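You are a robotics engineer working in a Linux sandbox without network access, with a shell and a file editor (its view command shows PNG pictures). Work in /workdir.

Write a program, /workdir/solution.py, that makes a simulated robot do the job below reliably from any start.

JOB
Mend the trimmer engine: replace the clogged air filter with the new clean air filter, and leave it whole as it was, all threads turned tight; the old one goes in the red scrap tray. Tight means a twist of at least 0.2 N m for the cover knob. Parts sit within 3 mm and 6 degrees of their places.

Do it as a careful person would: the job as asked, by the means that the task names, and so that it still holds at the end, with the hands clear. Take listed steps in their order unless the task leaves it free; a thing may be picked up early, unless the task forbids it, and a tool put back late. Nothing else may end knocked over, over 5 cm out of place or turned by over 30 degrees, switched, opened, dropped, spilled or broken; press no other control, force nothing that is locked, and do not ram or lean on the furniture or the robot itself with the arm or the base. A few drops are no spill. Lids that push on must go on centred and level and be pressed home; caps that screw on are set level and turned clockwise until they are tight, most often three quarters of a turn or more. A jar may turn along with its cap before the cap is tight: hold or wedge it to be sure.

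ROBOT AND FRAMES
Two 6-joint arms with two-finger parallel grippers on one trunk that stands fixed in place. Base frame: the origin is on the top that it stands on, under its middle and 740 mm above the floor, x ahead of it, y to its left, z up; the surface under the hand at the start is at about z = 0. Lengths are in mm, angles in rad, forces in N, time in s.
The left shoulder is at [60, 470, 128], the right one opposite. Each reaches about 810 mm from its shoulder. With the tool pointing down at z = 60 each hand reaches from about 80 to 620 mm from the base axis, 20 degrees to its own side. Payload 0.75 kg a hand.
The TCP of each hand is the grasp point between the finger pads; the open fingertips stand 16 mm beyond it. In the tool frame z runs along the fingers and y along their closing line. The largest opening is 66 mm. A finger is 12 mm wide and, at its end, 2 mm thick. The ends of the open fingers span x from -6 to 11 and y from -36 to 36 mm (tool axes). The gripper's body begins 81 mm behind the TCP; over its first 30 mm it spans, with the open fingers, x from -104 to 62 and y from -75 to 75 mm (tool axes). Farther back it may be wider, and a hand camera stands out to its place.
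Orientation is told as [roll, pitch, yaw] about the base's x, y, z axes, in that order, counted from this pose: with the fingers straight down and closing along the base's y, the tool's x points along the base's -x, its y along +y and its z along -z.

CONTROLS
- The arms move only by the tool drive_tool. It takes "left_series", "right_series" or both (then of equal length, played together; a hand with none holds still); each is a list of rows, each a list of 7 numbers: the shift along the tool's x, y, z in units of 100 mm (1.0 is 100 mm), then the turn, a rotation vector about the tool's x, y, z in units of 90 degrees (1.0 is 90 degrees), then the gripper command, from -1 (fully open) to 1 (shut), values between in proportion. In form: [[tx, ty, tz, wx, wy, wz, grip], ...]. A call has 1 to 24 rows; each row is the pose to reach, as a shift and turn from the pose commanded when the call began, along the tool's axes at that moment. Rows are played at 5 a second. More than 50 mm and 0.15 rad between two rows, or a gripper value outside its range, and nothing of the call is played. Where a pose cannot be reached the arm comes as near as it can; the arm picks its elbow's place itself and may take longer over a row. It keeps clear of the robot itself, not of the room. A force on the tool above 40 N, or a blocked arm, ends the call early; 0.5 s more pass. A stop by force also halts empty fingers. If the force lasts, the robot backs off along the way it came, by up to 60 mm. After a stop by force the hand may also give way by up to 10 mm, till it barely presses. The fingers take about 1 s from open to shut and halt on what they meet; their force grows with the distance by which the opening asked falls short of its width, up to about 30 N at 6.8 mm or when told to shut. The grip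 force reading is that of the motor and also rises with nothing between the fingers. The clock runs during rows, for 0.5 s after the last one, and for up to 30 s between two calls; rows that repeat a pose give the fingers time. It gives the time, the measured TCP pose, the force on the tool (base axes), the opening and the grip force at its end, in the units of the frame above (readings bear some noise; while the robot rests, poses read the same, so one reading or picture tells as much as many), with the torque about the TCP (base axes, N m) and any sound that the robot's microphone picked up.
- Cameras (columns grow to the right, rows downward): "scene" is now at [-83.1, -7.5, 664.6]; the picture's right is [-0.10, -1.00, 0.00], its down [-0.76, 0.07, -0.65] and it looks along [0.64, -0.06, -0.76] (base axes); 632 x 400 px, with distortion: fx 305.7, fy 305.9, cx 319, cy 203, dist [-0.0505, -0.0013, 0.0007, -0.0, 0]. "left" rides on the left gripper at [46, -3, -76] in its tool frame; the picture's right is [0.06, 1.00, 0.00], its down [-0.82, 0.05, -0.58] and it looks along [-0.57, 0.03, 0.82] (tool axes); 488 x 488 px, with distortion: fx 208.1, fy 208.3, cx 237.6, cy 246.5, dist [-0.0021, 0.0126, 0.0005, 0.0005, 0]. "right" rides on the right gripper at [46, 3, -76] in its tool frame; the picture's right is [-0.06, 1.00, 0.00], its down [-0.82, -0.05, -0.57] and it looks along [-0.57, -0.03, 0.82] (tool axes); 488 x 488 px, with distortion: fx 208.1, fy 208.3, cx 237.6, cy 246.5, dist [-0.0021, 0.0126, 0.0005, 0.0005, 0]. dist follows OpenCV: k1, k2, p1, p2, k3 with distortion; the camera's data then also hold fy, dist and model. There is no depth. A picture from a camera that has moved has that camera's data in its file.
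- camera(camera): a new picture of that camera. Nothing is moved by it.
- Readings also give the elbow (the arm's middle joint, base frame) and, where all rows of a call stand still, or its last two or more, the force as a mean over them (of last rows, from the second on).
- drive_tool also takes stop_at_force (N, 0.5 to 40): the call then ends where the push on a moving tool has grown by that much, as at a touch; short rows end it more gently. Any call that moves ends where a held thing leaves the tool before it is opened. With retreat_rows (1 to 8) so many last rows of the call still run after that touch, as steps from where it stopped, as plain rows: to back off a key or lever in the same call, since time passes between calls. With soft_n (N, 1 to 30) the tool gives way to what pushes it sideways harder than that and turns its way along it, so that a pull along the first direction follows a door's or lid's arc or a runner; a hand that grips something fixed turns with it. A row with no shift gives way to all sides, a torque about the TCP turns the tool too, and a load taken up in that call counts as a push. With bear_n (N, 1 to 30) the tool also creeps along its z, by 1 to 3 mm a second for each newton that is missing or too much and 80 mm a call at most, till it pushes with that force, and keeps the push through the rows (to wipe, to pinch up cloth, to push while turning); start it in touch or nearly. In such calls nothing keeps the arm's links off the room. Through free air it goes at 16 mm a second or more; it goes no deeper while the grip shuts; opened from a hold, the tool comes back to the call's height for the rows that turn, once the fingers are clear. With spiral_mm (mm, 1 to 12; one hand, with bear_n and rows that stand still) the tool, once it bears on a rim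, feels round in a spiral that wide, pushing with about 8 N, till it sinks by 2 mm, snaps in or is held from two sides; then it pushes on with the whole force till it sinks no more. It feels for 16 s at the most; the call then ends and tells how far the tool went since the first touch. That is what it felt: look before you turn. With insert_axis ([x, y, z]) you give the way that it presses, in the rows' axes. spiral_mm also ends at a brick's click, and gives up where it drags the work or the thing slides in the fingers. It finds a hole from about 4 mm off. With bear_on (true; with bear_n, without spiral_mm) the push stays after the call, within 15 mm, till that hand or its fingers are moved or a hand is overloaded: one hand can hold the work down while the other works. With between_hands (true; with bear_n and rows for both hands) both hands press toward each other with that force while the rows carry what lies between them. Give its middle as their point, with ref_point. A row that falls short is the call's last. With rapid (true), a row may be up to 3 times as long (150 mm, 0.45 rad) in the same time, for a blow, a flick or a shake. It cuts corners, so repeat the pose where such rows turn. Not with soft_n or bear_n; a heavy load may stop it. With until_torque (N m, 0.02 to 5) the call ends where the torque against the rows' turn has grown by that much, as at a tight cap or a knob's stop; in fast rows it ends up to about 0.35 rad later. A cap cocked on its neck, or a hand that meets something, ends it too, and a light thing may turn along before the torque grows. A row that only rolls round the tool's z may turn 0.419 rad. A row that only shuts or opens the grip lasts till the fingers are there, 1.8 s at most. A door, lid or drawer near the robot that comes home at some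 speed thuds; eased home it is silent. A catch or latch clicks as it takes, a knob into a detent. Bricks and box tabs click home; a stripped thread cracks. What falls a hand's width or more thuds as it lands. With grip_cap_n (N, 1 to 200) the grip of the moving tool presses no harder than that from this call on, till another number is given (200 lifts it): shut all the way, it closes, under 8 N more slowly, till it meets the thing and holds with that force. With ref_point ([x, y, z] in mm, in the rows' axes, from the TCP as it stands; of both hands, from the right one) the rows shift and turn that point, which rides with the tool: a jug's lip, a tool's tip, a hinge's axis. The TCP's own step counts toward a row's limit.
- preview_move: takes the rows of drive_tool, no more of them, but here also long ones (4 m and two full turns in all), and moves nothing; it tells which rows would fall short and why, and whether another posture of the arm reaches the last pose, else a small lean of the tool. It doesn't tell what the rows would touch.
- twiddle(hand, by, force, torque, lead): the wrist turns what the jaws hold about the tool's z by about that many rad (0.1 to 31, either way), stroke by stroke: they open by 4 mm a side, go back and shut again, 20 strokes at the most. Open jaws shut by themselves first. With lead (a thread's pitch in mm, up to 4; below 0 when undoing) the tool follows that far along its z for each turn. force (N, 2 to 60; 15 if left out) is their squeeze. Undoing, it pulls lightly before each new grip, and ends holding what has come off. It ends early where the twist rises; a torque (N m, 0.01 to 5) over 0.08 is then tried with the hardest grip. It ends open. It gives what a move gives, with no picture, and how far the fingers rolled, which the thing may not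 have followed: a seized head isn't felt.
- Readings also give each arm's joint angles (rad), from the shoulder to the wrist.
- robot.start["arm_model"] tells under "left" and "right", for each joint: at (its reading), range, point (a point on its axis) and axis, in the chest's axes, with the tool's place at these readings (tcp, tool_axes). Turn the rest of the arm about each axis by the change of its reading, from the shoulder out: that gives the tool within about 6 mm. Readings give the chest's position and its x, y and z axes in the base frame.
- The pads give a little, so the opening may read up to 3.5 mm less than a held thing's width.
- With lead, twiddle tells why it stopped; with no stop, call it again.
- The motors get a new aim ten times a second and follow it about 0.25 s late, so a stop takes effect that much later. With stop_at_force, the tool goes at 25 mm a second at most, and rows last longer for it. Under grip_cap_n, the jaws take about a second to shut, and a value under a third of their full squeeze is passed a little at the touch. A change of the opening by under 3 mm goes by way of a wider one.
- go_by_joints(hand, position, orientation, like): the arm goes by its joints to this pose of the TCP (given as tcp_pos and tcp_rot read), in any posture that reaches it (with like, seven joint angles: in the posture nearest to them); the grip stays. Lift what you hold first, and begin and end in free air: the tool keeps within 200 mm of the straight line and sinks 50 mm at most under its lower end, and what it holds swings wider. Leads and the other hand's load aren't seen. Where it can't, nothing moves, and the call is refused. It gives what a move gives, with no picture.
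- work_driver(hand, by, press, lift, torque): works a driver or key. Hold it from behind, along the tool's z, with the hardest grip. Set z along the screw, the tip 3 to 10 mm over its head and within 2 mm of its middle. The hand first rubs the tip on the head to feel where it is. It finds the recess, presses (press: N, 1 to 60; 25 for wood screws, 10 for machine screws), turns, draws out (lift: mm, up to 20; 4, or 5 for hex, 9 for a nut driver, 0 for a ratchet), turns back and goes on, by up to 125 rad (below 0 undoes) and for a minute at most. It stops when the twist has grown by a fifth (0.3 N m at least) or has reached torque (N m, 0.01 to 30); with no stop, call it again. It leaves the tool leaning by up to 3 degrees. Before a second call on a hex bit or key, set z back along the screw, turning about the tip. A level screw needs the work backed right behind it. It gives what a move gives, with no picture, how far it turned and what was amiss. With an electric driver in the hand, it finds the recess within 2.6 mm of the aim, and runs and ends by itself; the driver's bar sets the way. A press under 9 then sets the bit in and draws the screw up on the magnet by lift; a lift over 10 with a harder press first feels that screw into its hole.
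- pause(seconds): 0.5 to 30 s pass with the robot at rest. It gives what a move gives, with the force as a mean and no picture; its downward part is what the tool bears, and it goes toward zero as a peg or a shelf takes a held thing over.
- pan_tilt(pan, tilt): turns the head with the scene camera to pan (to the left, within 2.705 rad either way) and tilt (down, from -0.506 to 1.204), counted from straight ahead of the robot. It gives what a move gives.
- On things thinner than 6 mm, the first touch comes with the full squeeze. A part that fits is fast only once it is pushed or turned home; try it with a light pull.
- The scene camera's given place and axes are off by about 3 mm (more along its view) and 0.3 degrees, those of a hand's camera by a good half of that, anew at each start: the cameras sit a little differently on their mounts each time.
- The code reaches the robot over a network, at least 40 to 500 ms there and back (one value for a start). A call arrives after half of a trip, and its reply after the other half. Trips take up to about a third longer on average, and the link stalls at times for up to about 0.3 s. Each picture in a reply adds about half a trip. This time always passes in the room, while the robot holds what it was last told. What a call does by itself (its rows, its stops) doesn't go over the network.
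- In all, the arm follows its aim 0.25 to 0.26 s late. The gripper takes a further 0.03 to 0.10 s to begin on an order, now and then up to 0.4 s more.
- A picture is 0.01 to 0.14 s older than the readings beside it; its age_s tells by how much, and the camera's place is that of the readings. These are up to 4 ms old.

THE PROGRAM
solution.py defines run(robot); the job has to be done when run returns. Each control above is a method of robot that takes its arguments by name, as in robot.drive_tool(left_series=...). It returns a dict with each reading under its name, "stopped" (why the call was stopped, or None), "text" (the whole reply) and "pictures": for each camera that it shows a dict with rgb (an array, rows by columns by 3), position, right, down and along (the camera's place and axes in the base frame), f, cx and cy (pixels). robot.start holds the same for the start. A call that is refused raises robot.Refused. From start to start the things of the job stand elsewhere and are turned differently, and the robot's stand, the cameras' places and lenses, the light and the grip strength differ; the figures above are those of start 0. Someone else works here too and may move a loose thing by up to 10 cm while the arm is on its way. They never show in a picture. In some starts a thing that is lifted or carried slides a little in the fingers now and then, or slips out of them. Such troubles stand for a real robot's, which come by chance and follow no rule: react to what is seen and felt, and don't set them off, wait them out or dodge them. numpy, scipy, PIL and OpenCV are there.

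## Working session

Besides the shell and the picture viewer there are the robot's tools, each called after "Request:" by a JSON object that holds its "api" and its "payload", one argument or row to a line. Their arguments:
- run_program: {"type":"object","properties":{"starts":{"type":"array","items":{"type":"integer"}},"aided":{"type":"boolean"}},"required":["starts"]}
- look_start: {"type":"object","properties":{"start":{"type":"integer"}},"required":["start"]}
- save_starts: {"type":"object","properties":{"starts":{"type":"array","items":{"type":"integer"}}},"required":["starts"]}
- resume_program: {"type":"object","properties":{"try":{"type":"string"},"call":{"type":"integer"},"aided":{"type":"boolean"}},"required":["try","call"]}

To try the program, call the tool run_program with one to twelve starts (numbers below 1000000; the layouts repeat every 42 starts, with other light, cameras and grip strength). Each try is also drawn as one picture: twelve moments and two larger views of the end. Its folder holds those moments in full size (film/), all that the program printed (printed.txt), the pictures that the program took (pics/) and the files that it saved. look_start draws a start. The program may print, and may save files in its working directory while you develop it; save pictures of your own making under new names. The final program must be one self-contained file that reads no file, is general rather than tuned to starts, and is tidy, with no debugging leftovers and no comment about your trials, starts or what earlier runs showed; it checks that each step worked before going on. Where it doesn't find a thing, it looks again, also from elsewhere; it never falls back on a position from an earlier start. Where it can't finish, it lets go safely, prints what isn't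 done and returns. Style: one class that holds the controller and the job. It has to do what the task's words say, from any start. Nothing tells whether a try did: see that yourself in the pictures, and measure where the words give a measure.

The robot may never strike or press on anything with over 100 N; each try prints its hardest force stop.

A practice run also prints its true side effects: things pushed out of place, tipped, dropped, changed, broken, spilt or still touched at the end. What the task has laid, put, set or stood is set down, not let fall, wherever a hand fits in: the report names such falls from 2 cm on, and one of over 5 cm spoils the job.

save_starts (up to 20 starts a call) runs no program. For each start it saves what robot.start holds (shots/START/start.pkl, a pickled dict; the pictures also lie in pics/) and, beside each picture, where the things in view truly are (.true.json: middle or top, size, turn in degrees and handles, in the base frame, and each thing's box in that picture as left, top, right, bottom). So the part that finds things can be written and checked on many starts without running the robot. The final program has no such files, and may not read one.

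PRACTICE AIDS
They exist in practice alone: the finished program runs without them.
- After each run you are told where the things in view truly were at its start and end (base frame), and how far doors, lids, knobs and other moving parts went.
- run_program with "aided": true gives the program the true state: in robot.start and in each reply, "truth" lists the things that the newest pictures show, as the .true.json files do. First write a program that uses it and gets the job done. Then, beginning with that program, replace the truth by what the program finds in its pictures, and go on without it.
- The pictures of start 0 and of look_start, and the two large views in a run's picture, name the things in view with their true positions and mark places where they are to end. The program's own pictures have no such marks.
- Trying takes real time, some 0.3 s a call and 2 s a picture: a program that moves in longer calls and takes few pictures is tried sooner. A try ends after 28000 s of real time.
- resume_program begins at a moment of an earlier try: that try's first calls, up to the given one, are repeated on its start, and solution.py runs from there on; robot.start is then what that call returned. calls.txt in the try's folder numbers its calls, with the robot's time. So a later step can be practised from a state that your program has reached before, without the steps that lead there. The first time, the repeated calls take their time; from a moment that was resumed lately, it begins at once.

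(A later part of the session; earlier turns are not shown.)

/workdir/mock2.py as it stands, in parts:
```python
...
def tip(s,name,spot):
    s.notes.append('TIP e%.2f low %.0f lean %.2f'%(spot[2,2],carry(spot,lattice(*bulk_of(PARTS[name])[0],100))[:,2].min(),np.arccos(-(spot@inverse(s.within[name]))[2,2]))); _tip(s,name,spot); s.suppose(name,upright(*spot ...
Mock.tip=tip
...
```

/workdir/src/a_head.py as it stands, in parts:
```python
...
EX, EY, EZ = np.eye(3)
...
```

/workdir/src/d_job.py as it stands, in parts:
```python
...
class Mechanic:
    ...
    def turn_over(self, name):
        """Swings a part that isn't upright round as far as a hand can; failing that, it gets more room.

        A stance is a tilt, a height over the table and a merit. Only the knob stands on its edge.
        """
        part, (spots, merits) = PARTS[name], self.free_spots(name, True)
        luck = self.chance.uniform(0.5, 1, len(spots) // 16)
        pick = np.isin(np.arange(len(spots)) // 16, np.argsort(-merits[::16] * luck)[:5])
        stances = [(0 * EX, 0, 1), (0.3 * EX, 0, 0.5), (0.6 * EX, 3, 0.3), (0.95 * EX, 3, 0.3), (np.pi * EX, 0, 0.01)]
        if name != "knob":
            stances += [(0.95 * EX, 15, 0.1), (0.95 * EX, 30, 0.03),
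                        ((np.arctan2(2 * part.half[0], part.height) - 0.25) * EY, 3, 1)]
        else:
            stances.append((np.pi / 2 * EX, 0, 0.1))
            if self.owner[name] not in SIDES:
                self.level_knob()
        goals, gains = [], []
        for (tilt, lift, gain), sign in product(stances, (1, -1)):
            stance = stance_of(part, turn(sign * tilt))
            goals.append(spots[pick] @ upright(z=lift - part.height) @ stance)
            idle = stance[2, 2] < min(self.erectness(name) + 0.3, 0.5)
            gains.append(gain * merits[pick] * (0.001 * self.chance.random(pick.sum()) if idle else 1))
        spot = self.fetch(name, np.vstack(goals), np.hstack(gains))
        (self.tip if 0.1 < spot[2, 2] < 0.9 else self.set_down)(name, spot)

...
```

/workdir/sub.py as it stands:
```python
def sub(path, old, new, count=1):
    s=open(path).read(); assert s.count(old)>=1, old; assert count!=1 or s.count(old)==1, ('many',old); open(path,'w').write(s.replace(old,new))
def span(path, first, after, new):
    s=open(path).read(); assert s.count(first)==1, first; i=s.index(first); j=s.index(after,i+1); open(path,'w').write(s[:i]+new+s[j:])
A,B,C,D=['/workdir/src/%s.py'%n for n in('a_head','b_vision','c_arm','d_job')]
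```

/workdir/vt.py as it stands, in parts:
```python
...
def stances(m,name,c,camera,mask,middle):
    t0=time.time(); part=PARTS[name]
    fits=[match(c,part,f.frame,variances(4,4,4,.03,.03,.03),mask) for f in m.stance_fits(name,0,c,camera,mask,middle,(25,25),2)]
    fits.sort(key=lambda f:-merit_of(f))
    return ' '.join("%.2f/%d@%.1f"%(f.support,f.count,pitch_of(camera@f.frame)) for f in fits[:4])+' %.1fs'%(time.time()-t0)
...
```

```bash
cd /workdir; python3 - <<'EOF'
from sub import *
sub(D,"            stances.append((np.pi / 2 * EX, 0, 0.1))\n","            stances += [(np.pi / 2 * EX, 0, 0.1), (1.9 * EX, 3, 0.02)]\n")
sub(D,"0.1 < spot[2, 2] < 0.9","0.2 < abs(spot[2, 2]) < 0.9")
EOF
sed -i "s/s.suppose(name,upright(\*spot\[:2,3\],PARTS\[name\].height))/s.suppose(name,s.settled(name,spot) if spot[2,2]<0 else upright(*spot[:2,3],PARTS[name].height))/; s/^TILTS=.*/TILTS=[np.pi*EX,np.pi\/2*EX,np.pi\/2*EY,-np.pi\/2*EX][:1 if sys.argv[3:] else 4]/" mock2.py
(timeout 550 python3 mock2.py 2 12 knob knob knob 2>&1 | grep -v LIMIT| cut -c1-180 > o0 &) ; timeout 550 python3 mock2.py 1 13 knob knob knob 2>&1 | grep -v LIMIT| cut -c1-180 > o1; cat o0 o1 | cut -c1-170
```

```text
35 knob 0 [245. 221.] gap 452 ok kL0.61>180,170(9s) e0.0 kL0.94>142,193(12s) TIP e0.58 low 3 lean 0.27 e1.0 13 22s
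10 knob 0 [372. 166.] gap 325 ok kL0.61>450,260(3s) e0.0 kL0.94>470,278(7s) TIP e0.58 low 3 lean 0.27 e1.0 12 10s
36 knob 0 [235. 121.] gap 420 ok kL0.61>106,181 TIP e-0.32 low 3 lean 0.85 e0.0 kL0.98>478,287(6s) TIP e0.58 low 3 lean 0.42 e1.0 0 8s
2 knob 1 [401. -29.] gap 254 ok kL0.39>470,290 e-1.0 kL0.34>470,281(6s) TIP e-0.32 low 3 lean 0.89 e0.0 kL0.98>467,282(8s) TIP e0.58 low 3 lean 0.42 e1.0 2 16s
39 knob 1 [407. -49.] gap 290 ok kL0.51>470,279 TIP e-0.32 low 3 lean 0.75 e0.0 kL0.98>462,253(10s) TIP e0.58 low 3 lean 0.42 e1.0 3 12s
40 knob 1 [265.  27.] gap 390 ok kR0.48>210,-150 e-1.0 kL0.61>143,-177(9s) TIP e-0.32 low 3 lean 0.59 e0.0 kR0.94>207,-122(13s) TIP e0.58 low 3 lean 0.27 e1.0 5 24s
36 knob 2 [318. 144.] gap 337 no hand can get at the knob 37 1s
32 knob 2 [ 164. -171.] gap 533 ok kR0.61>150,-201(6s) TIP e-0.32 low 3 lean 0.85 e0.0 kR1.00>104,-184(12s) TIP e0.58 low 3 lean 0.62 e1.0 0 18s
21 knob 2 [477. 112.] gap 220 ok kL0.48>461,206(4s) TIP e-0.32 low 3 lean 0.74 e0.0 kL0.94>470,198(5s) TIP e0.58 low 3 lean 0.27 e1.0 0 10s
28 knob 3 [495.  93.] gap 160 ok kL0.61>470,239(3s) TIP e-0.32 low 3 lean 0.59 e0.0 kL0.94>470,238(9s) TIP e0.58 low 3 lean 0.27 e1.0 36 13s
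18 knob 3 [ 162. -275.] gap 493 ok kR0.61>101,-186(4s) e-0.0 kR0.94>107,-182(11s) TIP e0.58 low 3 lean 0.27 e1.0 12 16s
20 knob 3 [529.  79.] gap 168 ok kL0.61>470,261(3s) TIP e-0.32 low 3 lean 0.59 e0.0 kL0.94>470,258(10s) TIP e0.58 low 3 lean 0.27 e1.0 36 14s
Counter({('knob', 'ok'): 11, ('knob', 'no hand can get at the knob'): 1})
19 knob 0 [132. 182.] gap 565 ok kL0.61>454,201(7s) TIP e-0.32 low 3 lean 0.85 e0.0 kL0.94>430,218(11s) TIP e0.58 low 3 lean 0.27 e1.0 0 19s
21 knob 0 [258. 205.] gap 439 ok kL0.61>490,190 e-1.0 kL0.48>470,199(4s) TIP e-0.32 low 3 lean 0.74 e0.0 kL0.94>490,218(6s) TIP e0.58 low 3 lean 0.27 e1.0 21 12s
5 knob 0 [ 205. -132.] gap 492 ok kR0.61>94,-181(2s) TIP e-0.32 low 3 lean 0.85 e0.0 kR1.00>96,-184(11s) TIP e0.58 low 3 lean 0.62 e1.0 0 14s
19 knob 1 [532. 315.] gap 165 ok kL0.48>441,206(7s) TIP e-0.32 low 3 lean 0.74 e0.0 kL0.94>427,218(11s) TIP e0.58 low 3 lean 0.27 e1.0 0 18s
12 knob 1 [527.  30.] gap 128 ok kL0.63>490,290 e-1.0 kL0.48>486,299(6s) TIP e-0.32 low 3 lean 0.74 e0.0 kL0.94>490,298(8s) TIP e0.58 low 3 lean 0.27 e1.0 0 16s
22 knob 1 [382. 197.] gap 273 ok kL0.61>450,280(6s) e0.0 kL0.94>450,298(10s) TIP e0.58 low 3 lean 0.27 e1.0 13 17s
32 knob 2 [473.  26.] gap 224 ok kL0.61>470,241 TIP e-0.32 low 3 lean 0.59 e0.0 kL0.94>450,258(11s) TIP e0.58 low 3 lean 0.27 e1.0 22 13s
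38 knob 2 [464. 137.] gap 233 ok kL0.48>466,279(5s) TIP e-0.32 low 3 lean 0.74 e0.0 kL0.98>462,273(10s) TIP e0.58 low 3 lean 0.42 e1.0 21 15s
36 knob 2 [154. 247.] gap 501 ok kL0.34>119,186(3s) TIP e-0.32 low 3 lean 0.89 e0.0 kL0.98>478,287(6s) TIP e0.58 low 3 lean 0.42 e1.0 13 10s
8 knob 3 [391. 161.] gap 306 ok kL0.48>410,241(5s) TIP e-0.32 low 3 lean 0.74 e0.0 kL0.98>422,233(10s) TIP e0.58 low 3 lean 0.42 e1.0 31 16s
41 knob 3 [210. 109.] gap 445 ok kL0.61>497,283 TIP e-0.32 low 3 lean 0.85 e0.0 kL1.00>493,262(8s) TIP e0.58 low 3 lean 0.62 e1.0 0 10s
11 knob 3 [323. 273.] gap 374 ok kL0.61>410,280(5s) e0.0 kL0.94>410,298(10s) TIP e0.58 low 3 lean 0.27 e1.0 13 16s
24 knob 0 [506. 229.] gap 149 ok kL0.48>381,294(6s) TIP e-0.32 low 3 lean 0.74 e0.0 kL0.98>422,293(11s) TIP e0.58 low 3 lean 0.42 e1.0 3 17s
Counter({('knob', 'ok'): 13})
```

```bash
cd /workdir && ls && wc -l src/*.py && cat build.sh && cat src/x3.py && cat src/z_debug.py
```

```text
EP.pkl
EP2.pkl
EP3.pkl
EV3.pkl
V.pkl
V2.pkl
V3.pkl
V3b.pkl
V4.pkl
V5.pkl
__pycache__
an1.py
an10.py
an11.py
an12.py
an13.py
an14.py
an2.py
an3.py
an4.py
an5.py
an6.py
an7.py
an8.py
an9.py
b1.py
b2.py
ba0.py
ba1.py
ba2.py
base.py
build.sh
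bun.py
ct.py
ct2.py
data0.py
data1.py
dd.py
dev.py
em.py
em2.py
em3.py
em4.py
em5.py
em6.py
em7.py
em8.py
exp1.py
exp2.py
exp3.py
exp4.py
f1.py
f2.py
final_026.py
fing.py
fing2.py
fing3.py
k1.py
kd.py
kin.py
mc.py
mock.py
mock2.py
model0.py
model1.py
model2.py
mont.py
o0
o1
ov.py
par.pkl
par2.pkl
pics
poses0.pkl
res.py
runs
shots
sl.pkl
sl.py
sl2.py
sl3.py
solution.py
src
src_017
src_018
src_020
src_024
src_025
start0
sub.py
t1.py
t10.py
t2.py
t3.py
t4.py
t5.py
t6.py
t7.py
t8.py
t9.py
tab.py
tr.py
v
vent.py
vis0.py
vis1.py
vis2.py
vt.py
wall.py
wall2.py
zoom.py
zz.py
   313 src/a_head.py
   352 src/b_vision.py
   198 src/c_arm.py
  1057 src/d_job.py
     3 src/r.py
    25 src/x1.py
    59 src/x2.py
    63 src/x3.py
   134 src/z_debug.py
  2204 total
#!/bin/bash
# build.sh [final | extra files...]
cd /workdir
if [ "$1" = final ]; then cat src/a_head.py src/b_vision.py src/c_arm.py src/d_job.py | grep -v '# DBG$' > solution.py
else cat src/a_head.py src/b_vision.py src/c_arm.py src/d_job.py src/z_debug.py "$@" > solution.py; fi
python3 -m py_compile solution.py && wc -l solution.py


# Practice only: lets parts go at random moments of a carry.
TAGS = dict(knob="cover knob", cover="filter cover", old="clogged air filter", new="clean air filter")
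SHOTS, CHANCE = True, 0.9


def _lift(self, side, name):
    self.__dict__.setdefault("dice", np.random.default_rng(int(abs(self.robot.start["left_tcp_pos"][0] * 1000 + self.state[18] * 77))))
    done = self.__dict__.setdefault("dropped", set())
    phase = name, self.owner[name] == "engine" or name == "old", self.seated("new")
    self.fuse = None
    if phase not in done and self.dice.random() < CHANCE:
        self.fuse = int(self.dice.integers(8, 30) if self.owner[name] == "engine" else self.dice.integers(18, 48))
    done.add(phase)
    return _old_lift(self, side, name)


def _play(self, side, twists, loaded=False, **options):
    name = self.held(side)
    if name and self.opening[side] == 0 and getattr(self, "fuse", None) is not None:
        if self.fuse >= len(twists):
            self.fuse -= len(twists)
        else:
            k, self.fuse = self.fuse, None
            grips = [1.0] * k + 3 * [max(-1, 1 - 2 * (PARTS[name].width + 8) / OPEN)]
            rows = [[float(v) for v in (*t[:3] / 100, *t[3:] / (np.pi / 2), g)] for t, g in zip(list(twists) + 3 * [twists[-1]], grips)]
            self.call("drive_tool", **{side + "_series": rows[:24]})
            self.slack[side] = np.zeros(6)
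            self.lose(name, self.frame(name))
            self.fallen = name
            raise RuntimeError(f"the {name} was let go at {self.frame(name)[:3, 3].round()}")
    return Mechanic.play(self, side, twists, loaded, **options)


def _search(self, name):
    if getattr(self, "fallen", None) == name:
        self.fallen, truth, views = None, None, []
        engine, last = self.frame("engine"), self.frame(name)
        if SHOTS:
            points = [last[:3, 3]] + [carry(engine, p) for p in ((30, 0, 0), (30, -95, 0), (30, 105, 0))]
            for k, point in enumerate(points + [None]):
                picture, camera, mask = (*self.overview(), None) if point is None else self.view(self.nearest(point + 60 * EY), point[:2], 270)
                truth = self.truth.get(TAGS[name], truth)
                views.append(dict(n=self.n, camera=camera, mask=mask is not None and np.packbits(mask), engine=self.frame("engine")))
            self.traces.append(dict(n=-1, owner="drop", name=name, views=views, truth=truth, last=last, engine=self.frame("engine"), true_engine=self.truth.get("trimmer engine"),
                                    obstacles=self.obstacles(), stack=tuple(self.engine_model())))
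            if truth:
                print("Done drop", name, "from", carry(inverse(engine), last[:3, 3]).round(), "to", carry(inverse(engine), truth["centre"]).round()[:2], "z", truth["foot_top_z"], "tilt", truth["tilt"])
    try:
        return _old_search(self, name)
    except RuntimeError:
        self.quit = True
        raise


def _steps(self):
    steps = Mechanic.steps(self)
    return [] if getattr(self, "quit", 0) or (steps and steps[0][0] == "tighten the knob") else steps


_old_lift, _old_search = Debug.lift_off, Debug.search
Debug.lift_off, Debug.play, Debug.search, Debug.steps = _lift, _play, _search, _steps


import pickle, time, traceback
np.set_printoptions(precision=2, suppress=True, linewidth=200)


import builtins
_out = []


def print(*a):
    text = " ".join(map(str, a))
    _out.append(text)
    if text.startswith(("Trouble", "Done", "Not done", "END")):
        builtins.print(text)


class Debug(Mechanic):
    VERBOSE = 1

    def __init__(self, robot):
        self.snaps = {}
        self.n, self.log, self.traces, self.truth, self.depth = 0, [], [], {}, 0
        super().__init__(robot)

    def call(self, control, **arguments):
        out = super().call(control, **arguments)
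        self.n += 1
        self.log.append((self.n, control, arguments, {k: v for k, v in out.items() if k not in ("pictures", "arm_model")}))
        if control == "camera":
            self.truth = {t["name"]: t for t in out.get("truth", [])}
        extra = [l for l in out["text"].split("\n") if l.strip() and "stops so far" not in l.lower() and not l.startswith(("right", "chest", "head", "left", "time", "truth", "stops so far"))]
        if control != "camera" and (extra or out["stopped"]):
            print("    !", self.n, [e[:130] for e in extra] or out["stopped"][:130])
        return out

    def drive(self, side, tools, **options):
        stopped = super().drive(side, tools, **options)
        if self.VERBOSE:
            e = self.frame(side)[:3, 3] - tools[-1][:3, 3]
            a = np.degrees(twist_of(inverse(tools[-1]) @ self.frame(side))[3:])
            r = self.readings
            print(f"    d{self.n} t{r['time']:.0f} {side[0]} to", tools[-1][:3, 3].round(0), "err", e, a, "F", r[side + "_wrist_force"], "w", r[side + "_width"], "n", len(tools), "STOP" if stopped else "")
        return stopped

    def spin(self, stroke, yaw, *a, **options):
        side, angle = stroke.side, yaw - self.knob_yaw(stroke)
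        stopped = super().spin(stroke, yaw, *a, **options)
        r = self.readings
        print(f"    s{self.n} t{r['time']:.0f} spin {angle:.2f} F", r[side + "_wrist_force"], "M", r[side + "_moment"], "w", r[side + "_width"], "j6", r[side + "_joint angles"][6], "z %.1f" % self.frame(side)[2, 3], "STOP" if stopped else "")
        return stopped

    def trace(self, side, name, picture, mask, prior, spread, fit):
        model = self.engine_model() if name == "engine" else None
        self.traces.append(dict(n=self.n, side=side, name=name, mask=np.packbits(mask), prior=prior, spread=spread, fit=tuple(fit), model=model and tuple(model), owner=self.owner.get(name)))
        t = twist_of(inverse(prior) @ fit.frame)
        print(f"    p{self.n} {name}/{self.owner.get(name, '')} sup {fit.support:.2f} n {fit.count} strain {strain(prior, fit.frame, spread):.0f}", t[:3], np.degrees(t[3:]))

    def note(self, name, camera, mask, middle, yaw):
        self.traces.append(dict(n=self.n, side="", name=name, mask=np.packbits(mask), camera=camera, middle=middle, yaw=yaw, owner="note", fit=(np.eye(4), 0, 0, 0), model=None))

    def record(self, name, views, model):
        ns = [l[0] for l in self.log if l[1] == "camera"][-3:]
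        self.traces.append(dict(n=-1, owner="perch_views", name=name, views=[(n, f, np.packbits(m)) for n, (_, f, m) in zip(ns, views)], stack=tuple(model), engine=self.frame("engine"), truth=dict(self.truth)))

    def look(self, side, *names):
        seen = super().look(side, *names)
        out = []
        for name in seen:
            if name in PARTS and self.owner[name] != "table":
                f = inverse(self.frame("engine")) @ self.frame(name)
                if np.hypot(*f[:2, 3]) < 15:
                    out += [name, f[:3, 3] - PARTS[name].seat * EZ, np.degrees(twist_of(upright(yaw=-heading(f)) @ f)[3:5]), "yaw %.1f" % np.degrees(heading(f))]
                if self.owner[name] in SIDES:
                    w = self.within[name]
                    out += ["inhand", w[:3, 3], np.degrees(w[:2, 2])]
        for key, t in self.truth.items():
            for name, tag in (("knob", "cover knob"), ("cover", "filter cover"), ("old", "clogged air filter"), ("new", "clean air filter")):
                if key == tag and name in seen:
                    out += ["T", name, t["centre"], t["yaw"], t.get("tilt"), "est", carry(self.frame(name), (0, 0, -PARTS[name].height / 2))]
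            if key == "trimmer engine" and "engine" in seen:
                out += ["TE", t["centre"][:2], t["yaw"]]
        if out:
            print("      =", *out)
        return seen


def _announce(method):
    def wrapper(self, *a, **k):
        print(f"[{method.__name__} {' '.join(x for x in a if isinstance(x, str))}] n={self.n} t={self.readings['time']:.0f}")
        t0 = time.process_time()
        out = method(self, *a, **k)
        if method.__name__ in ("plan", "best_stroke", "sweep_"):
            print("   ->", [(x if not isinstance(x, np.ndarray) else (x[:3, 3].round().tolist(), round(np.degrees(heading(x))), x[:2, 2].round(2).tolist())) for x in out], "%.1fs" % (time.process_time() - t0))
        return out
    return wrapper


for _name in "survey visit visit_stud visit_engine shove tip plan best_stroke reach_for lift_off set_down thread_on search draw_back torque_up".split():
    setattr(Debug, _name, _announce(getattr(Mechanic, _name)))


RESUME = None


def _attempt(self, title, method, *arguments):
    self.snaps[self.n] = pickle.dumps({**{k: v for k, v in self.__dict__.items() if k not in ("robot", "log", "traces", "snaps", "readings")}, "chain": {k: tuple(v) for k, v in self.chain.items()}})
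    print(f"STEP {title} at n={self.n} t={self.readings['time']:.0f} cpu={time.process_time():.0f} wall={time.time() - T0:.0f}")
    return Mechanic.attempt(self, title, method, *arguments)


Debug.attempt, T0 = _attempt, time.time()


def run(robot):
    if RESUME:
        import base64, zlib
        m = Debug.__new__(Debug)
        m.__dict__.update(pickle.loads(zlib.decompress(base64.b64decode(RESUME))), robot=robot, readings=robot.start, log=[], traces=[], snaps={})
        m.__dict__.update({"mapped": True, "tight": False, "checked": False, **m.__dict__})
        m.chain = {k: Chain(*v) for k, v in m.chain.items()}
        m.scenery = [(f, {1: TRAY_BULK, 2: WALL_BULK}.get(len(b), LEAFLET_BULK)) for f, b in m.scenery]
        m.__dict__.setdefault("chance", np.random.default_rng(0))
        m.__dict__.setdefault("laid", m.owner["old"] == "table")
        if not any(b is WALL_BULK for f, b in m.scenery): m.scenery.append((upright(x=645), WALL_BULK))
    else:
        m = Debug(robot)
    try:
        m.mend()
    finally:
        print("END t", m.readings["time"], "calls", m.n, "cpu", round(time.process_time()))
        print("offsets", (1000 * m.state[:6]).round(), m.state[6:9], (1000 * m.state[9:15]).round(), m.state[15:18])
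        open("debug.txt", "w").write("\n".join(_out))
        pickle.dump(dict(log=m.log, traces=m.traces, mount=m.mount, snaps=m.snaps), open("log.pkl", "wb"))
```

```bash
cd /workdir && cat src/a_head.py
```

```text
"""Replaces the air filter of the trimmer engine and puts the clogged one in the scrap tray.

Things are found by laying wire models of them onto the pictures. Since the hands are not
quite where the joints say, every look through a hand's camera also corrects a running
estimate of that arm's joint offsets. Lengths are in mm and angles in rad.
"""
from collections import Counter, namedtuple
from itertools import product
from typing import NamedTuple

import cv2
import numpy as np
from scipy.spatial.transform import Rotation

EX, EY, EZ = np.eye(3)


# Frames

def turn(vector):
    return Rotation.from_rotvec(vector).as_matrix()


def pose(rotation=np.eye(3), position=(0, 0, 0)):
    frame = np.eye(4)
    frame[:3, :3], frame[:3, 3] = rotation, position
    return frame


def poses(rotations, positions):
    frames = np.tile(np.eye(4), (len(positions), 1, 1))
    frames[:, :3, :3], frames[:, :3, 3] = rotations, positions
    return frames


def upright(x=0.0, y=0.0, z=0.0, yaw=0.0):
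    return pose(turn(yaw * EZ), (x, y, z))


def heading(frame):
    return np.arctan2(frame[..., 1, 0] - frame[..., 0, 1], frame[..., 0, 0] + frame[..., 1, 1])


def inverse(frame):
    return pose(frame[:3, :3].T, -frame[:3, :3].T @ frame[:3, 3])


def carry(frame, points):
    return np.asarray(points, float) @ frame[:3, :3].T + frame[:3, 3]


def nudge(twist):
    return pose(turn(twist[3:]), twist[:3])


def twist_of(frame):
    return np.r_[frame[:3, 3], Rotation.from_matrix(frame[:3, :3]).as_rotvec()]


def twist_map(frame):
    """The matrix that takes a small twist from a frame's own axes to those it is given in."""
    rotation = frame[:3, :3]
    return np.block([[rotation, np.cross(np.eye(3), frame[:3, 3]) @ rotation], [np.zeros((3, 3)), rotation]])


def variances(*deviations):
    return np.diag(np.square(deviations))


def wrapped(angle, period=2 * np.pi):
    return (angle + period / 2) % period - period / 2


# Wire models. An edge sample holds its point, the normals of the two faces that meet there,
# the radius that rounds them off, and its kind.

OUTLINE, CREASE, MARK, CREST = range(4)
Shape = namedtuple("Shape", "edges solids")


def edge_rows(points, face_a, face_b, radius=0.0, kind=OUTLINE):
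    rows = np.zeros((len(points), 11))
    rows[:, :3], rows[:, 3:6], rows[:, 6:9], rows[:, 9], rows[:, 10] = points, face_a, face_b, radius, kind
    return rows


def placed(edges, frame):
    rows = edges.copy()
    rows[:, :9] = (edges[:, :9].reshape(-1, 3) @ frame[:3, :3].T).reshape(-1, 9)
    rows[:, :3] += frame[:3, 3]
    return rows


def between(start, end, step):
    start, end = np.array(start, float), np.array(end, float)
    count = max(2, int(np.linalg.norm(end - start) / step + 0.37))
    return start + (np.arange(count)[:, None] + 0.5) / count * (end - start)


def block(low, high, radius=0.0, kind=OUTLINE, step=4.5, posts=False, bottom=True):
    """The level edges of a box, and with posts the upright ones too."""
    rows = []
    for along, sign_a, sign_b in product(range(2 + posts), (-1, 1), (-1, 1)):
        a, b = sign_a * np.eye(3)[(along + 1) % 3], sign_b * np.eye(3)[(along + 2) % 3]
        if bottom or (a + b)[2] >= 0:
            start = np.where(a + b > 0, np.subtract(high, radius), np.add(low, radius))
            end = start.copy()
            end[along] = high[along] - radius
            rows.append(edge_rows(between(start, end, step), a, b, radius, kind))
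    return np.vstack(rows)


def rim(centre, radius, face, count=24, kind=OUTLINE):
    """The round edge of a flat face with this normal."""
    first = np.roll(np.abs(face), 1)
    angles = 2 * np.pi * (np.arange(count)[:, None] + 0.5) / count
    out = np.cos(angles) * first + np.sin(angles) * np.cross(face, first)
    return edge_rows(np.array(centre) + radius * out, face, out, kind=kind)


def rod(start, end, radius, step=4.5):
    """The outline of a cylinder that lies along one of the axes."""
    along = int(np.argmax(np.abs(np.subtract(end, start))))
    a, b = np.eye(3)[(along + 1) % 3], np.eye(3)[(along + 2) % 3]
    points = between(start, end, step)
    return np.vstack([edge_rows(points, i * a, j * b, radius) for i, j in product((-1, 1), (-1, 1))])


def line(start, end, face=EZ, step=4.0, kind=MARK):
    """A line on a flat face with this normal."""
    side = np.cross(np.subtract(end, start), face)
    return edge_rows(between(start, end, step), face, side / np.linalg.norm(side), kind=kind)


def oblong(x, y, z, face, step=4.0):
    """The lines round a level rectangle with these half sizes."""
    corners = [(x, y, z), (-x, y, z), (-x, -y, z), (x, -y, z)]
    return np.vstack([line(corners[i - 1], corners[i], face, step) for i in range(4)])


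def shape(edges, solids=(), origin=0.0):
    """A shape from its edges and the boxes that hide what lies behind them."""
    return Shape(placed(np.vstack(edges), upright(z=-origin)),
                 np.array(solids, float).reshape(-1, 2, 3) - origin * EZ)


def lattice(low, high, step=20):
    """Points that fill a box."""
    axes = [np.linspace(a, b, int(np.ceil((b - a) / step)) + 1) for a, b in zip(low, high)]
    return np.stack(np.meshgrid(*axes), -1).reshape(-1, 3)


SEAT = 138.0
STUD = 49.0
PLEAT = 4.825


def engine_shape():
    """The bare engine. Its origin is the foot of the stud, and x points to the cylinder."""
    label = [(70.4, -16.1, 184.5), (118.3, -16.1, 184.5), (118.3, 3.7, 184.5), (70.4, 3.7, 184.5)]
    fuel_cap = np.vstack([rim((0, 0, 0), 17.4, EZ), rim((0, 0, -12.7), 17.4, -EZ),
                          rod((0, 0, -12.7), (0, 0, 0), 17.4)])
    edges = [line(label[i - 1], label[i]) for i in range(4)] + [
        placed(fuel_cap, pose(turn(0.81 * EX), (102.3, -69.9, 59.8))),
        block((60.4, -28.2, 163.8), (128.5, 68.1, 184.1), 7.7),
        block((-36.8, -60.6, 0), (144.8, 71.9, 9.8), step=8),
        block((-34.1, -66.4, 9.6), (142, 78.2, 57.3), 14.9, step=6),
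        block((-31, -48.1, 112), (31, 47.9, SEAT), 3),
        oblong(23.9, 39.3, SEAT + 4.4, EZ, 5),
        rod((126, -42.2, 136.3), (164, -42.2, 136.3), 6.9),
        rod((20, 5.9, 92), (115, 5.9, 92), 39.9, 5),
        rod((-64.2, 5.9, 92), (-47.5, 5.9, 92), 14.8),
        rim((-64.2, 5.9, 92), 14.8, -EX, 20),
        rod((0, 0, SEAT + 2), (0, 0, SEAT + STUD), 2.9, 2.5),
        rim((0, 0, SEAT + STUD + 0.9), 3.1, EZ, 10, CREASE)]
    solids = [((62.9, -25.7, 166.3), (126, 65.6, 181.6)), ((62, -28.3, 110), (128.9, 74.6, 163)),
              ((92.4, -75.1, 40), (112.4, -58.1, 54.7)), ((-33.1, -65.4, 24.5), (141, 77.2, 42.4)),
              ((-28.5, -60, 10.8), (136.4, 71.4, 51.7)), ((-25, -22.2, 63.5), (160, 33.8, 119.5)),
              ((-25, -32.2, 81.5), (160, 43.8, 101.5)), ((125, -46.2, 66.5), (160, 57.8, 116.5)),
              ((-64, -4.6, 81.1), (-20, 16.2, 101.9)), ((-40, -16.2, 71.5), (-20, 27.8, 111.5)),
              ((-29.8, -47, 113.4), (29.8, 47, 137.1)), ((-2, -2, SEAT), (2, 2, SEAT + STUD)),
              ((91, 27, 184), (99, 35, 198))]
    return shape(edges, solids, SEAT)


def knob_shape():
    """Like the other parts, the knob has its origin in the middle of its top."""
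    radii = np.array([17.0 if lobe == "1" else 14.2 for lobe in "00100110011001110111011100110011"])
    angles = np.arange(32) * np.pi / 16
    spokes = np.c_[np.cos(angles), np.sin(angles), np.zeros(32)]
    corners = radii[:, None] * spokes
    sides = np.roll(corners, -1, 0) - corners
    out = np.cross(sides, EZ) / np.linalg.norm(sides, axis=1, keepdims=True)
    edges = [edge_rows(corners + share * sides + z * EZ, face, out)
             for share in (0.3, 0.7) for z, face in ((-1.3, EZ), (-13.8, -EZ))]
    edges += [edge_rows(10 * spokes - 20 * EZ, (spokes - EZ) / 2 ** 0.5, (spokes + EZ) / 2 ** 0.5, kind=MARK),
              rim((0, 0, -20), 3.3, -EZ, 12, MARK)]
    return shape(edges, [((-7, -7, -20), (7, 7, 0)), ((-10, -10, -13.8), (10, 10, -2.5)),
                         ((-13.5, -4.5, -13.8), (13.5, 4.5, -2.5)), ((-4.5, -13.5, -13.8), (4.5, 13.5, -2.5))])


def cover_shape():
    body, ridge = ((-30, -47, -38), (30, 47, -11.3)), ((-20, -36, -11.3), (20, 36, 0))
    edges = [block(*body, kind=CREASE, step=4, posts=True), block(*ridge, kind=CREASE, step=4, bottom=False),
             rim((0, 0, 0), 4, EZ, 16, MARK), rim((0, 0, -13.8), 4, -EZ, 16, MARK),
             oblong(27.5, 44.5, -13.8, -EZ), oblong(27.5, 44.5, -38, -EZ)]
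    walls = [((x - 1, -47, -38), (x + 1, 47, -13)) for x in (-29, 29)]
    walls += [((-30, y - 1, -38), (30, y + 1, -13)) for y in (-46, 46)]
    return shape(edges, [((-30, -47, -13.8), (30, 47, -11.3)), ridge, *walls])


def filter_shape():
    edges = [rim((0, 0, 0), radius, EZ, kind=MARK) for radius in (4.35, 6.8)]
    edges += [oblong(22.1, 37.1, -22, -EZ, 3), rim((0, 0, -22), 4.2, -EZ, 16, MARK)]
    for pleat in range(-7, 8):
        y, depths = PLEAT * pleat, (1.3, 2.6) if abs(pleat) < 7 else (1.5, 4, 7, 10)
        for start, end in [(-20.5, 20.5)] if abs(pleat) > 1 else [(-20.5, -9), (9, 20.5)]:
            edges.append(line((start, y, -0.4), (end, y, -0.4), step=7, kind=CREST))
        for i, j in product((-1, 1), (-1, 1)):
            points = [(21.05 * i, y + j * (0.5 + 0.17 * depth), -depth) for depth in depths]
            edges.append(edge_rows(points, i * EX, (0, 0.986 * j, 0.168)))
    return shape(edges, [((-20.5, -33.3, -21.5), (20.5, 33.3, -0.8))])


def far_filter_shape():
    """The filter from so far off that its pleats run together."""
    return shape([block((-22, -35, -20), (22, 35, 0), step=5, posts=True), rim((0, 0, 0), 7, EZ, 12, MARK),
                  block((-22, -37.4, -22), (22, 37.4, -20), step=10), rim((0, 0, -22), 4.2, -EZ, 8, MARK)],
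                 [((-22, -35, -22), (22, 35, 0))])


def tray_shape():
    side = np.vstack([edge_rows(between((73.5, -66, 11.5), (73.5, 66, 11.5), 7), EZ, EX),
                      edge_rows(between((69.5, -66, 0), (69.5, 66, 0), 7), -EZ, EX)])
    return shape([placed(side, upright(yaw=quarter * np.pi / 2)) for quarter in range(4)])


def leaflet_shape():
    """The leaflet, which leans back along y from the middle of its foot."""
    edges = [line((-210, y, 0), (210, y, 0), step=12) for y in (0, 138, 268, 300)]
    edges += [line((x, 0, 0), (x, 300 if abs(x) > 100 else 268, 0), step=12) for x in (-210, -68, 68, 210)]
    return shape([placed(np.vstack(edges), pose(turn(1.054 * EX)))])


def fingers_shape(opening):
    """The edges of the fingers' inner faces, in the tool's frame."""
    strokes = [((8.7, 15.7), (-1.6, 15.9), 2), ((-1.6, 15.9), (-13.6, -55), 3.3), ((4.4, -6.1), (-5.7, -58), 3.3),
               ((4.4, -6.1), (15.3, -47), 3.3), ((8.7, 15.7), (22.2, -42), 4)]
    return shape([line((a[0], side * opening / 2, a[1]), (b[0], side * opening / 2, b[1]), -side * EY, step)
                  for side in (-1, 1) for a, b, step in strokes])


def assembly(shapes, frames):
    """One shape made of several; the boxes of each are moved along with its origin."""
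    return Shape(np.vstack([placed(part.edges, frame) for part, frame in zip(shapes, frames)]),
                 np.vstack([part.solids + frame[:3, 3] for part, frame in zip(shapes, frames)]))


class Part(NamedTuple):
    label: str
    shape: Shape
    landmarks: np.ndarray  # The edges that it lends to the engine when it is on it.
    guises: list  # The shapes, and the shifts along y, to try once it is roughly found.
    colours: tuple  # Its shares of red, green and blue, from above and from below.
    glare: float  # The brightest that it may look.
    proof: float  # The support that a fit needs to be believed.
    leeway: float  # How much better another stance has to fit than the upright one.
    half: tuple
    height: float
    period: float  # The turn that maps it on itself.
    seat: float  # The height of its top over the stud's foot.
    entry: float  # How far over its seat its hole meets the stud.
    width: float  # Its width where it is gripped.
    hold: float  # The height of the TCP over its top.
    squeeze: float


KNOB, COVER, FILTER = knob_shape(), cover_shape(), filter_shape()
GREY, YELLOW, BROWN, CREAM = (0.35, 0.33, 0.32), (0.46, 0.37, 0.17), (0.44, 0.32, 0.24), (0.37, 0.34, 0.29)
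LOBES = [(assembly([KNOB], [upright(yaw=step * np.pi / 16)]), 0) for step in range(32)]
PLEATS = [(FILTER, PLEAT * step) for step in range(-2, 3)]
PARTS = {"knob": Part("knob", KNOB, KNOB.edges[:0], LOBES, colours=(GREY, GREY), glare=200, proof=0.5, leeway=0.1,
                      half=(17, 17), height=20, period=np.pi / 4, seat=58, entry=11, width=32, hold=3, squeeze=25),
         "cover": Part("cover", COVER, COVER.edges, [(COVER, 0)], colours=(YELLOW, YELLOW), glare=300, proof=0.55, leeway=0.0,
                       half=(30, 47), height=38, period=2 * np.pi, seat=38, entry=24, width=59, hold=-11, squeeze=25),
         "old": Part("clogged filter", FILTER, rim((0, 0, 0), 6.8, EZ, kind=MARK), PLEATS, colours=(BROWN, GREY), glare=160, proof=0.64, leeway=0.17,
                     half=(23.5, 38.5), height=22, period=np.pi, seat=22, entry=STUD, width=44.5, hold=3, squeeze=20)}
PARTS["new"] = PARTS["old"]._replace(label="clean filter", colours=(CREAM, GREY), glare=300)
ENGINE, FAR_FILTER, TRAY, LEAFLET = engine_shape(), far_filter_shape(), tray_shape(), leaflet_shape()

# Boxes for the hands to keep clear of, each in its owner's frame, and points that fill a hand.
ENGINE_BULK = np.array([((-38, -68, 0), (144, 80, 57)), ((84, -84, 30), (120, -50, 73)),
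                        ((-65, -36, 50), (115, 48, 133)), ((110, -52, 38), (171, 62, 146)),
                        ((-32, -49, 110), (32, 49, SEAT + 4)), ((50, -30, 110), (134, 80, 163)),
                        ((59, -29, 163), (130, 69, 185)), ((84, 18, 185), (106, 44, 198)),
                        ((-4, -4, SEAT), (4, 4, SEAT + STUD))]) - SEAT * EZ
LEAFLET_BULK = np.array([((-212, 25 * k - 3, 0), (212, 195, 44 * k + 44)) for k in range(6)], float)
TRAY_BULK = np.array([((-76, -76, 0), (76, 76, 12))], float)
WALL_BULK = np.array([((5, -900, 0), (200, 900, 700)), ((-28, -900, 255), (200, 900, 292))], float)
ROBOT_BULK = np.array([((-45, -45, 0), (45, 45, 60)), ((-35, -28, 0), (25, 28, 105)),
                       ((-50, -18, 0), (14, 18, 200)), ((-100, -18, 0), (0, 18, 520)),
                       ((-200, 365, 0), (165, 575, 25)), ((-200, 395, 0), (135, 545, 160)),
                       ((-200, -575, 0), (165, -365, 25)), ((-200, -545, 0), (135, -395, 160))], float)
PALM = np.vstack([lattice((-104, -75, -135), (62, 75, -81), 28), lattice((-45, -45, -230), (45, 45, -135), 45),
                  lattice((40, -20, -66), (64, 20, -66), 40)])
FINGER = np.vstack([lattice((-16, -9, -81), (30, 29, -45), 25), lattice((-10, -9, -45), (20, 15, -15), 25),
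                    lattice((-6, -9, -15), (11, 3, 16), 18)])
OPEN = 66.0


def hand_points(opening=OPEN):
    finger = FINGER + opening / 2 * EY
    return np.vstack([PALM, finger, finger * (1, -1, 1)])
```

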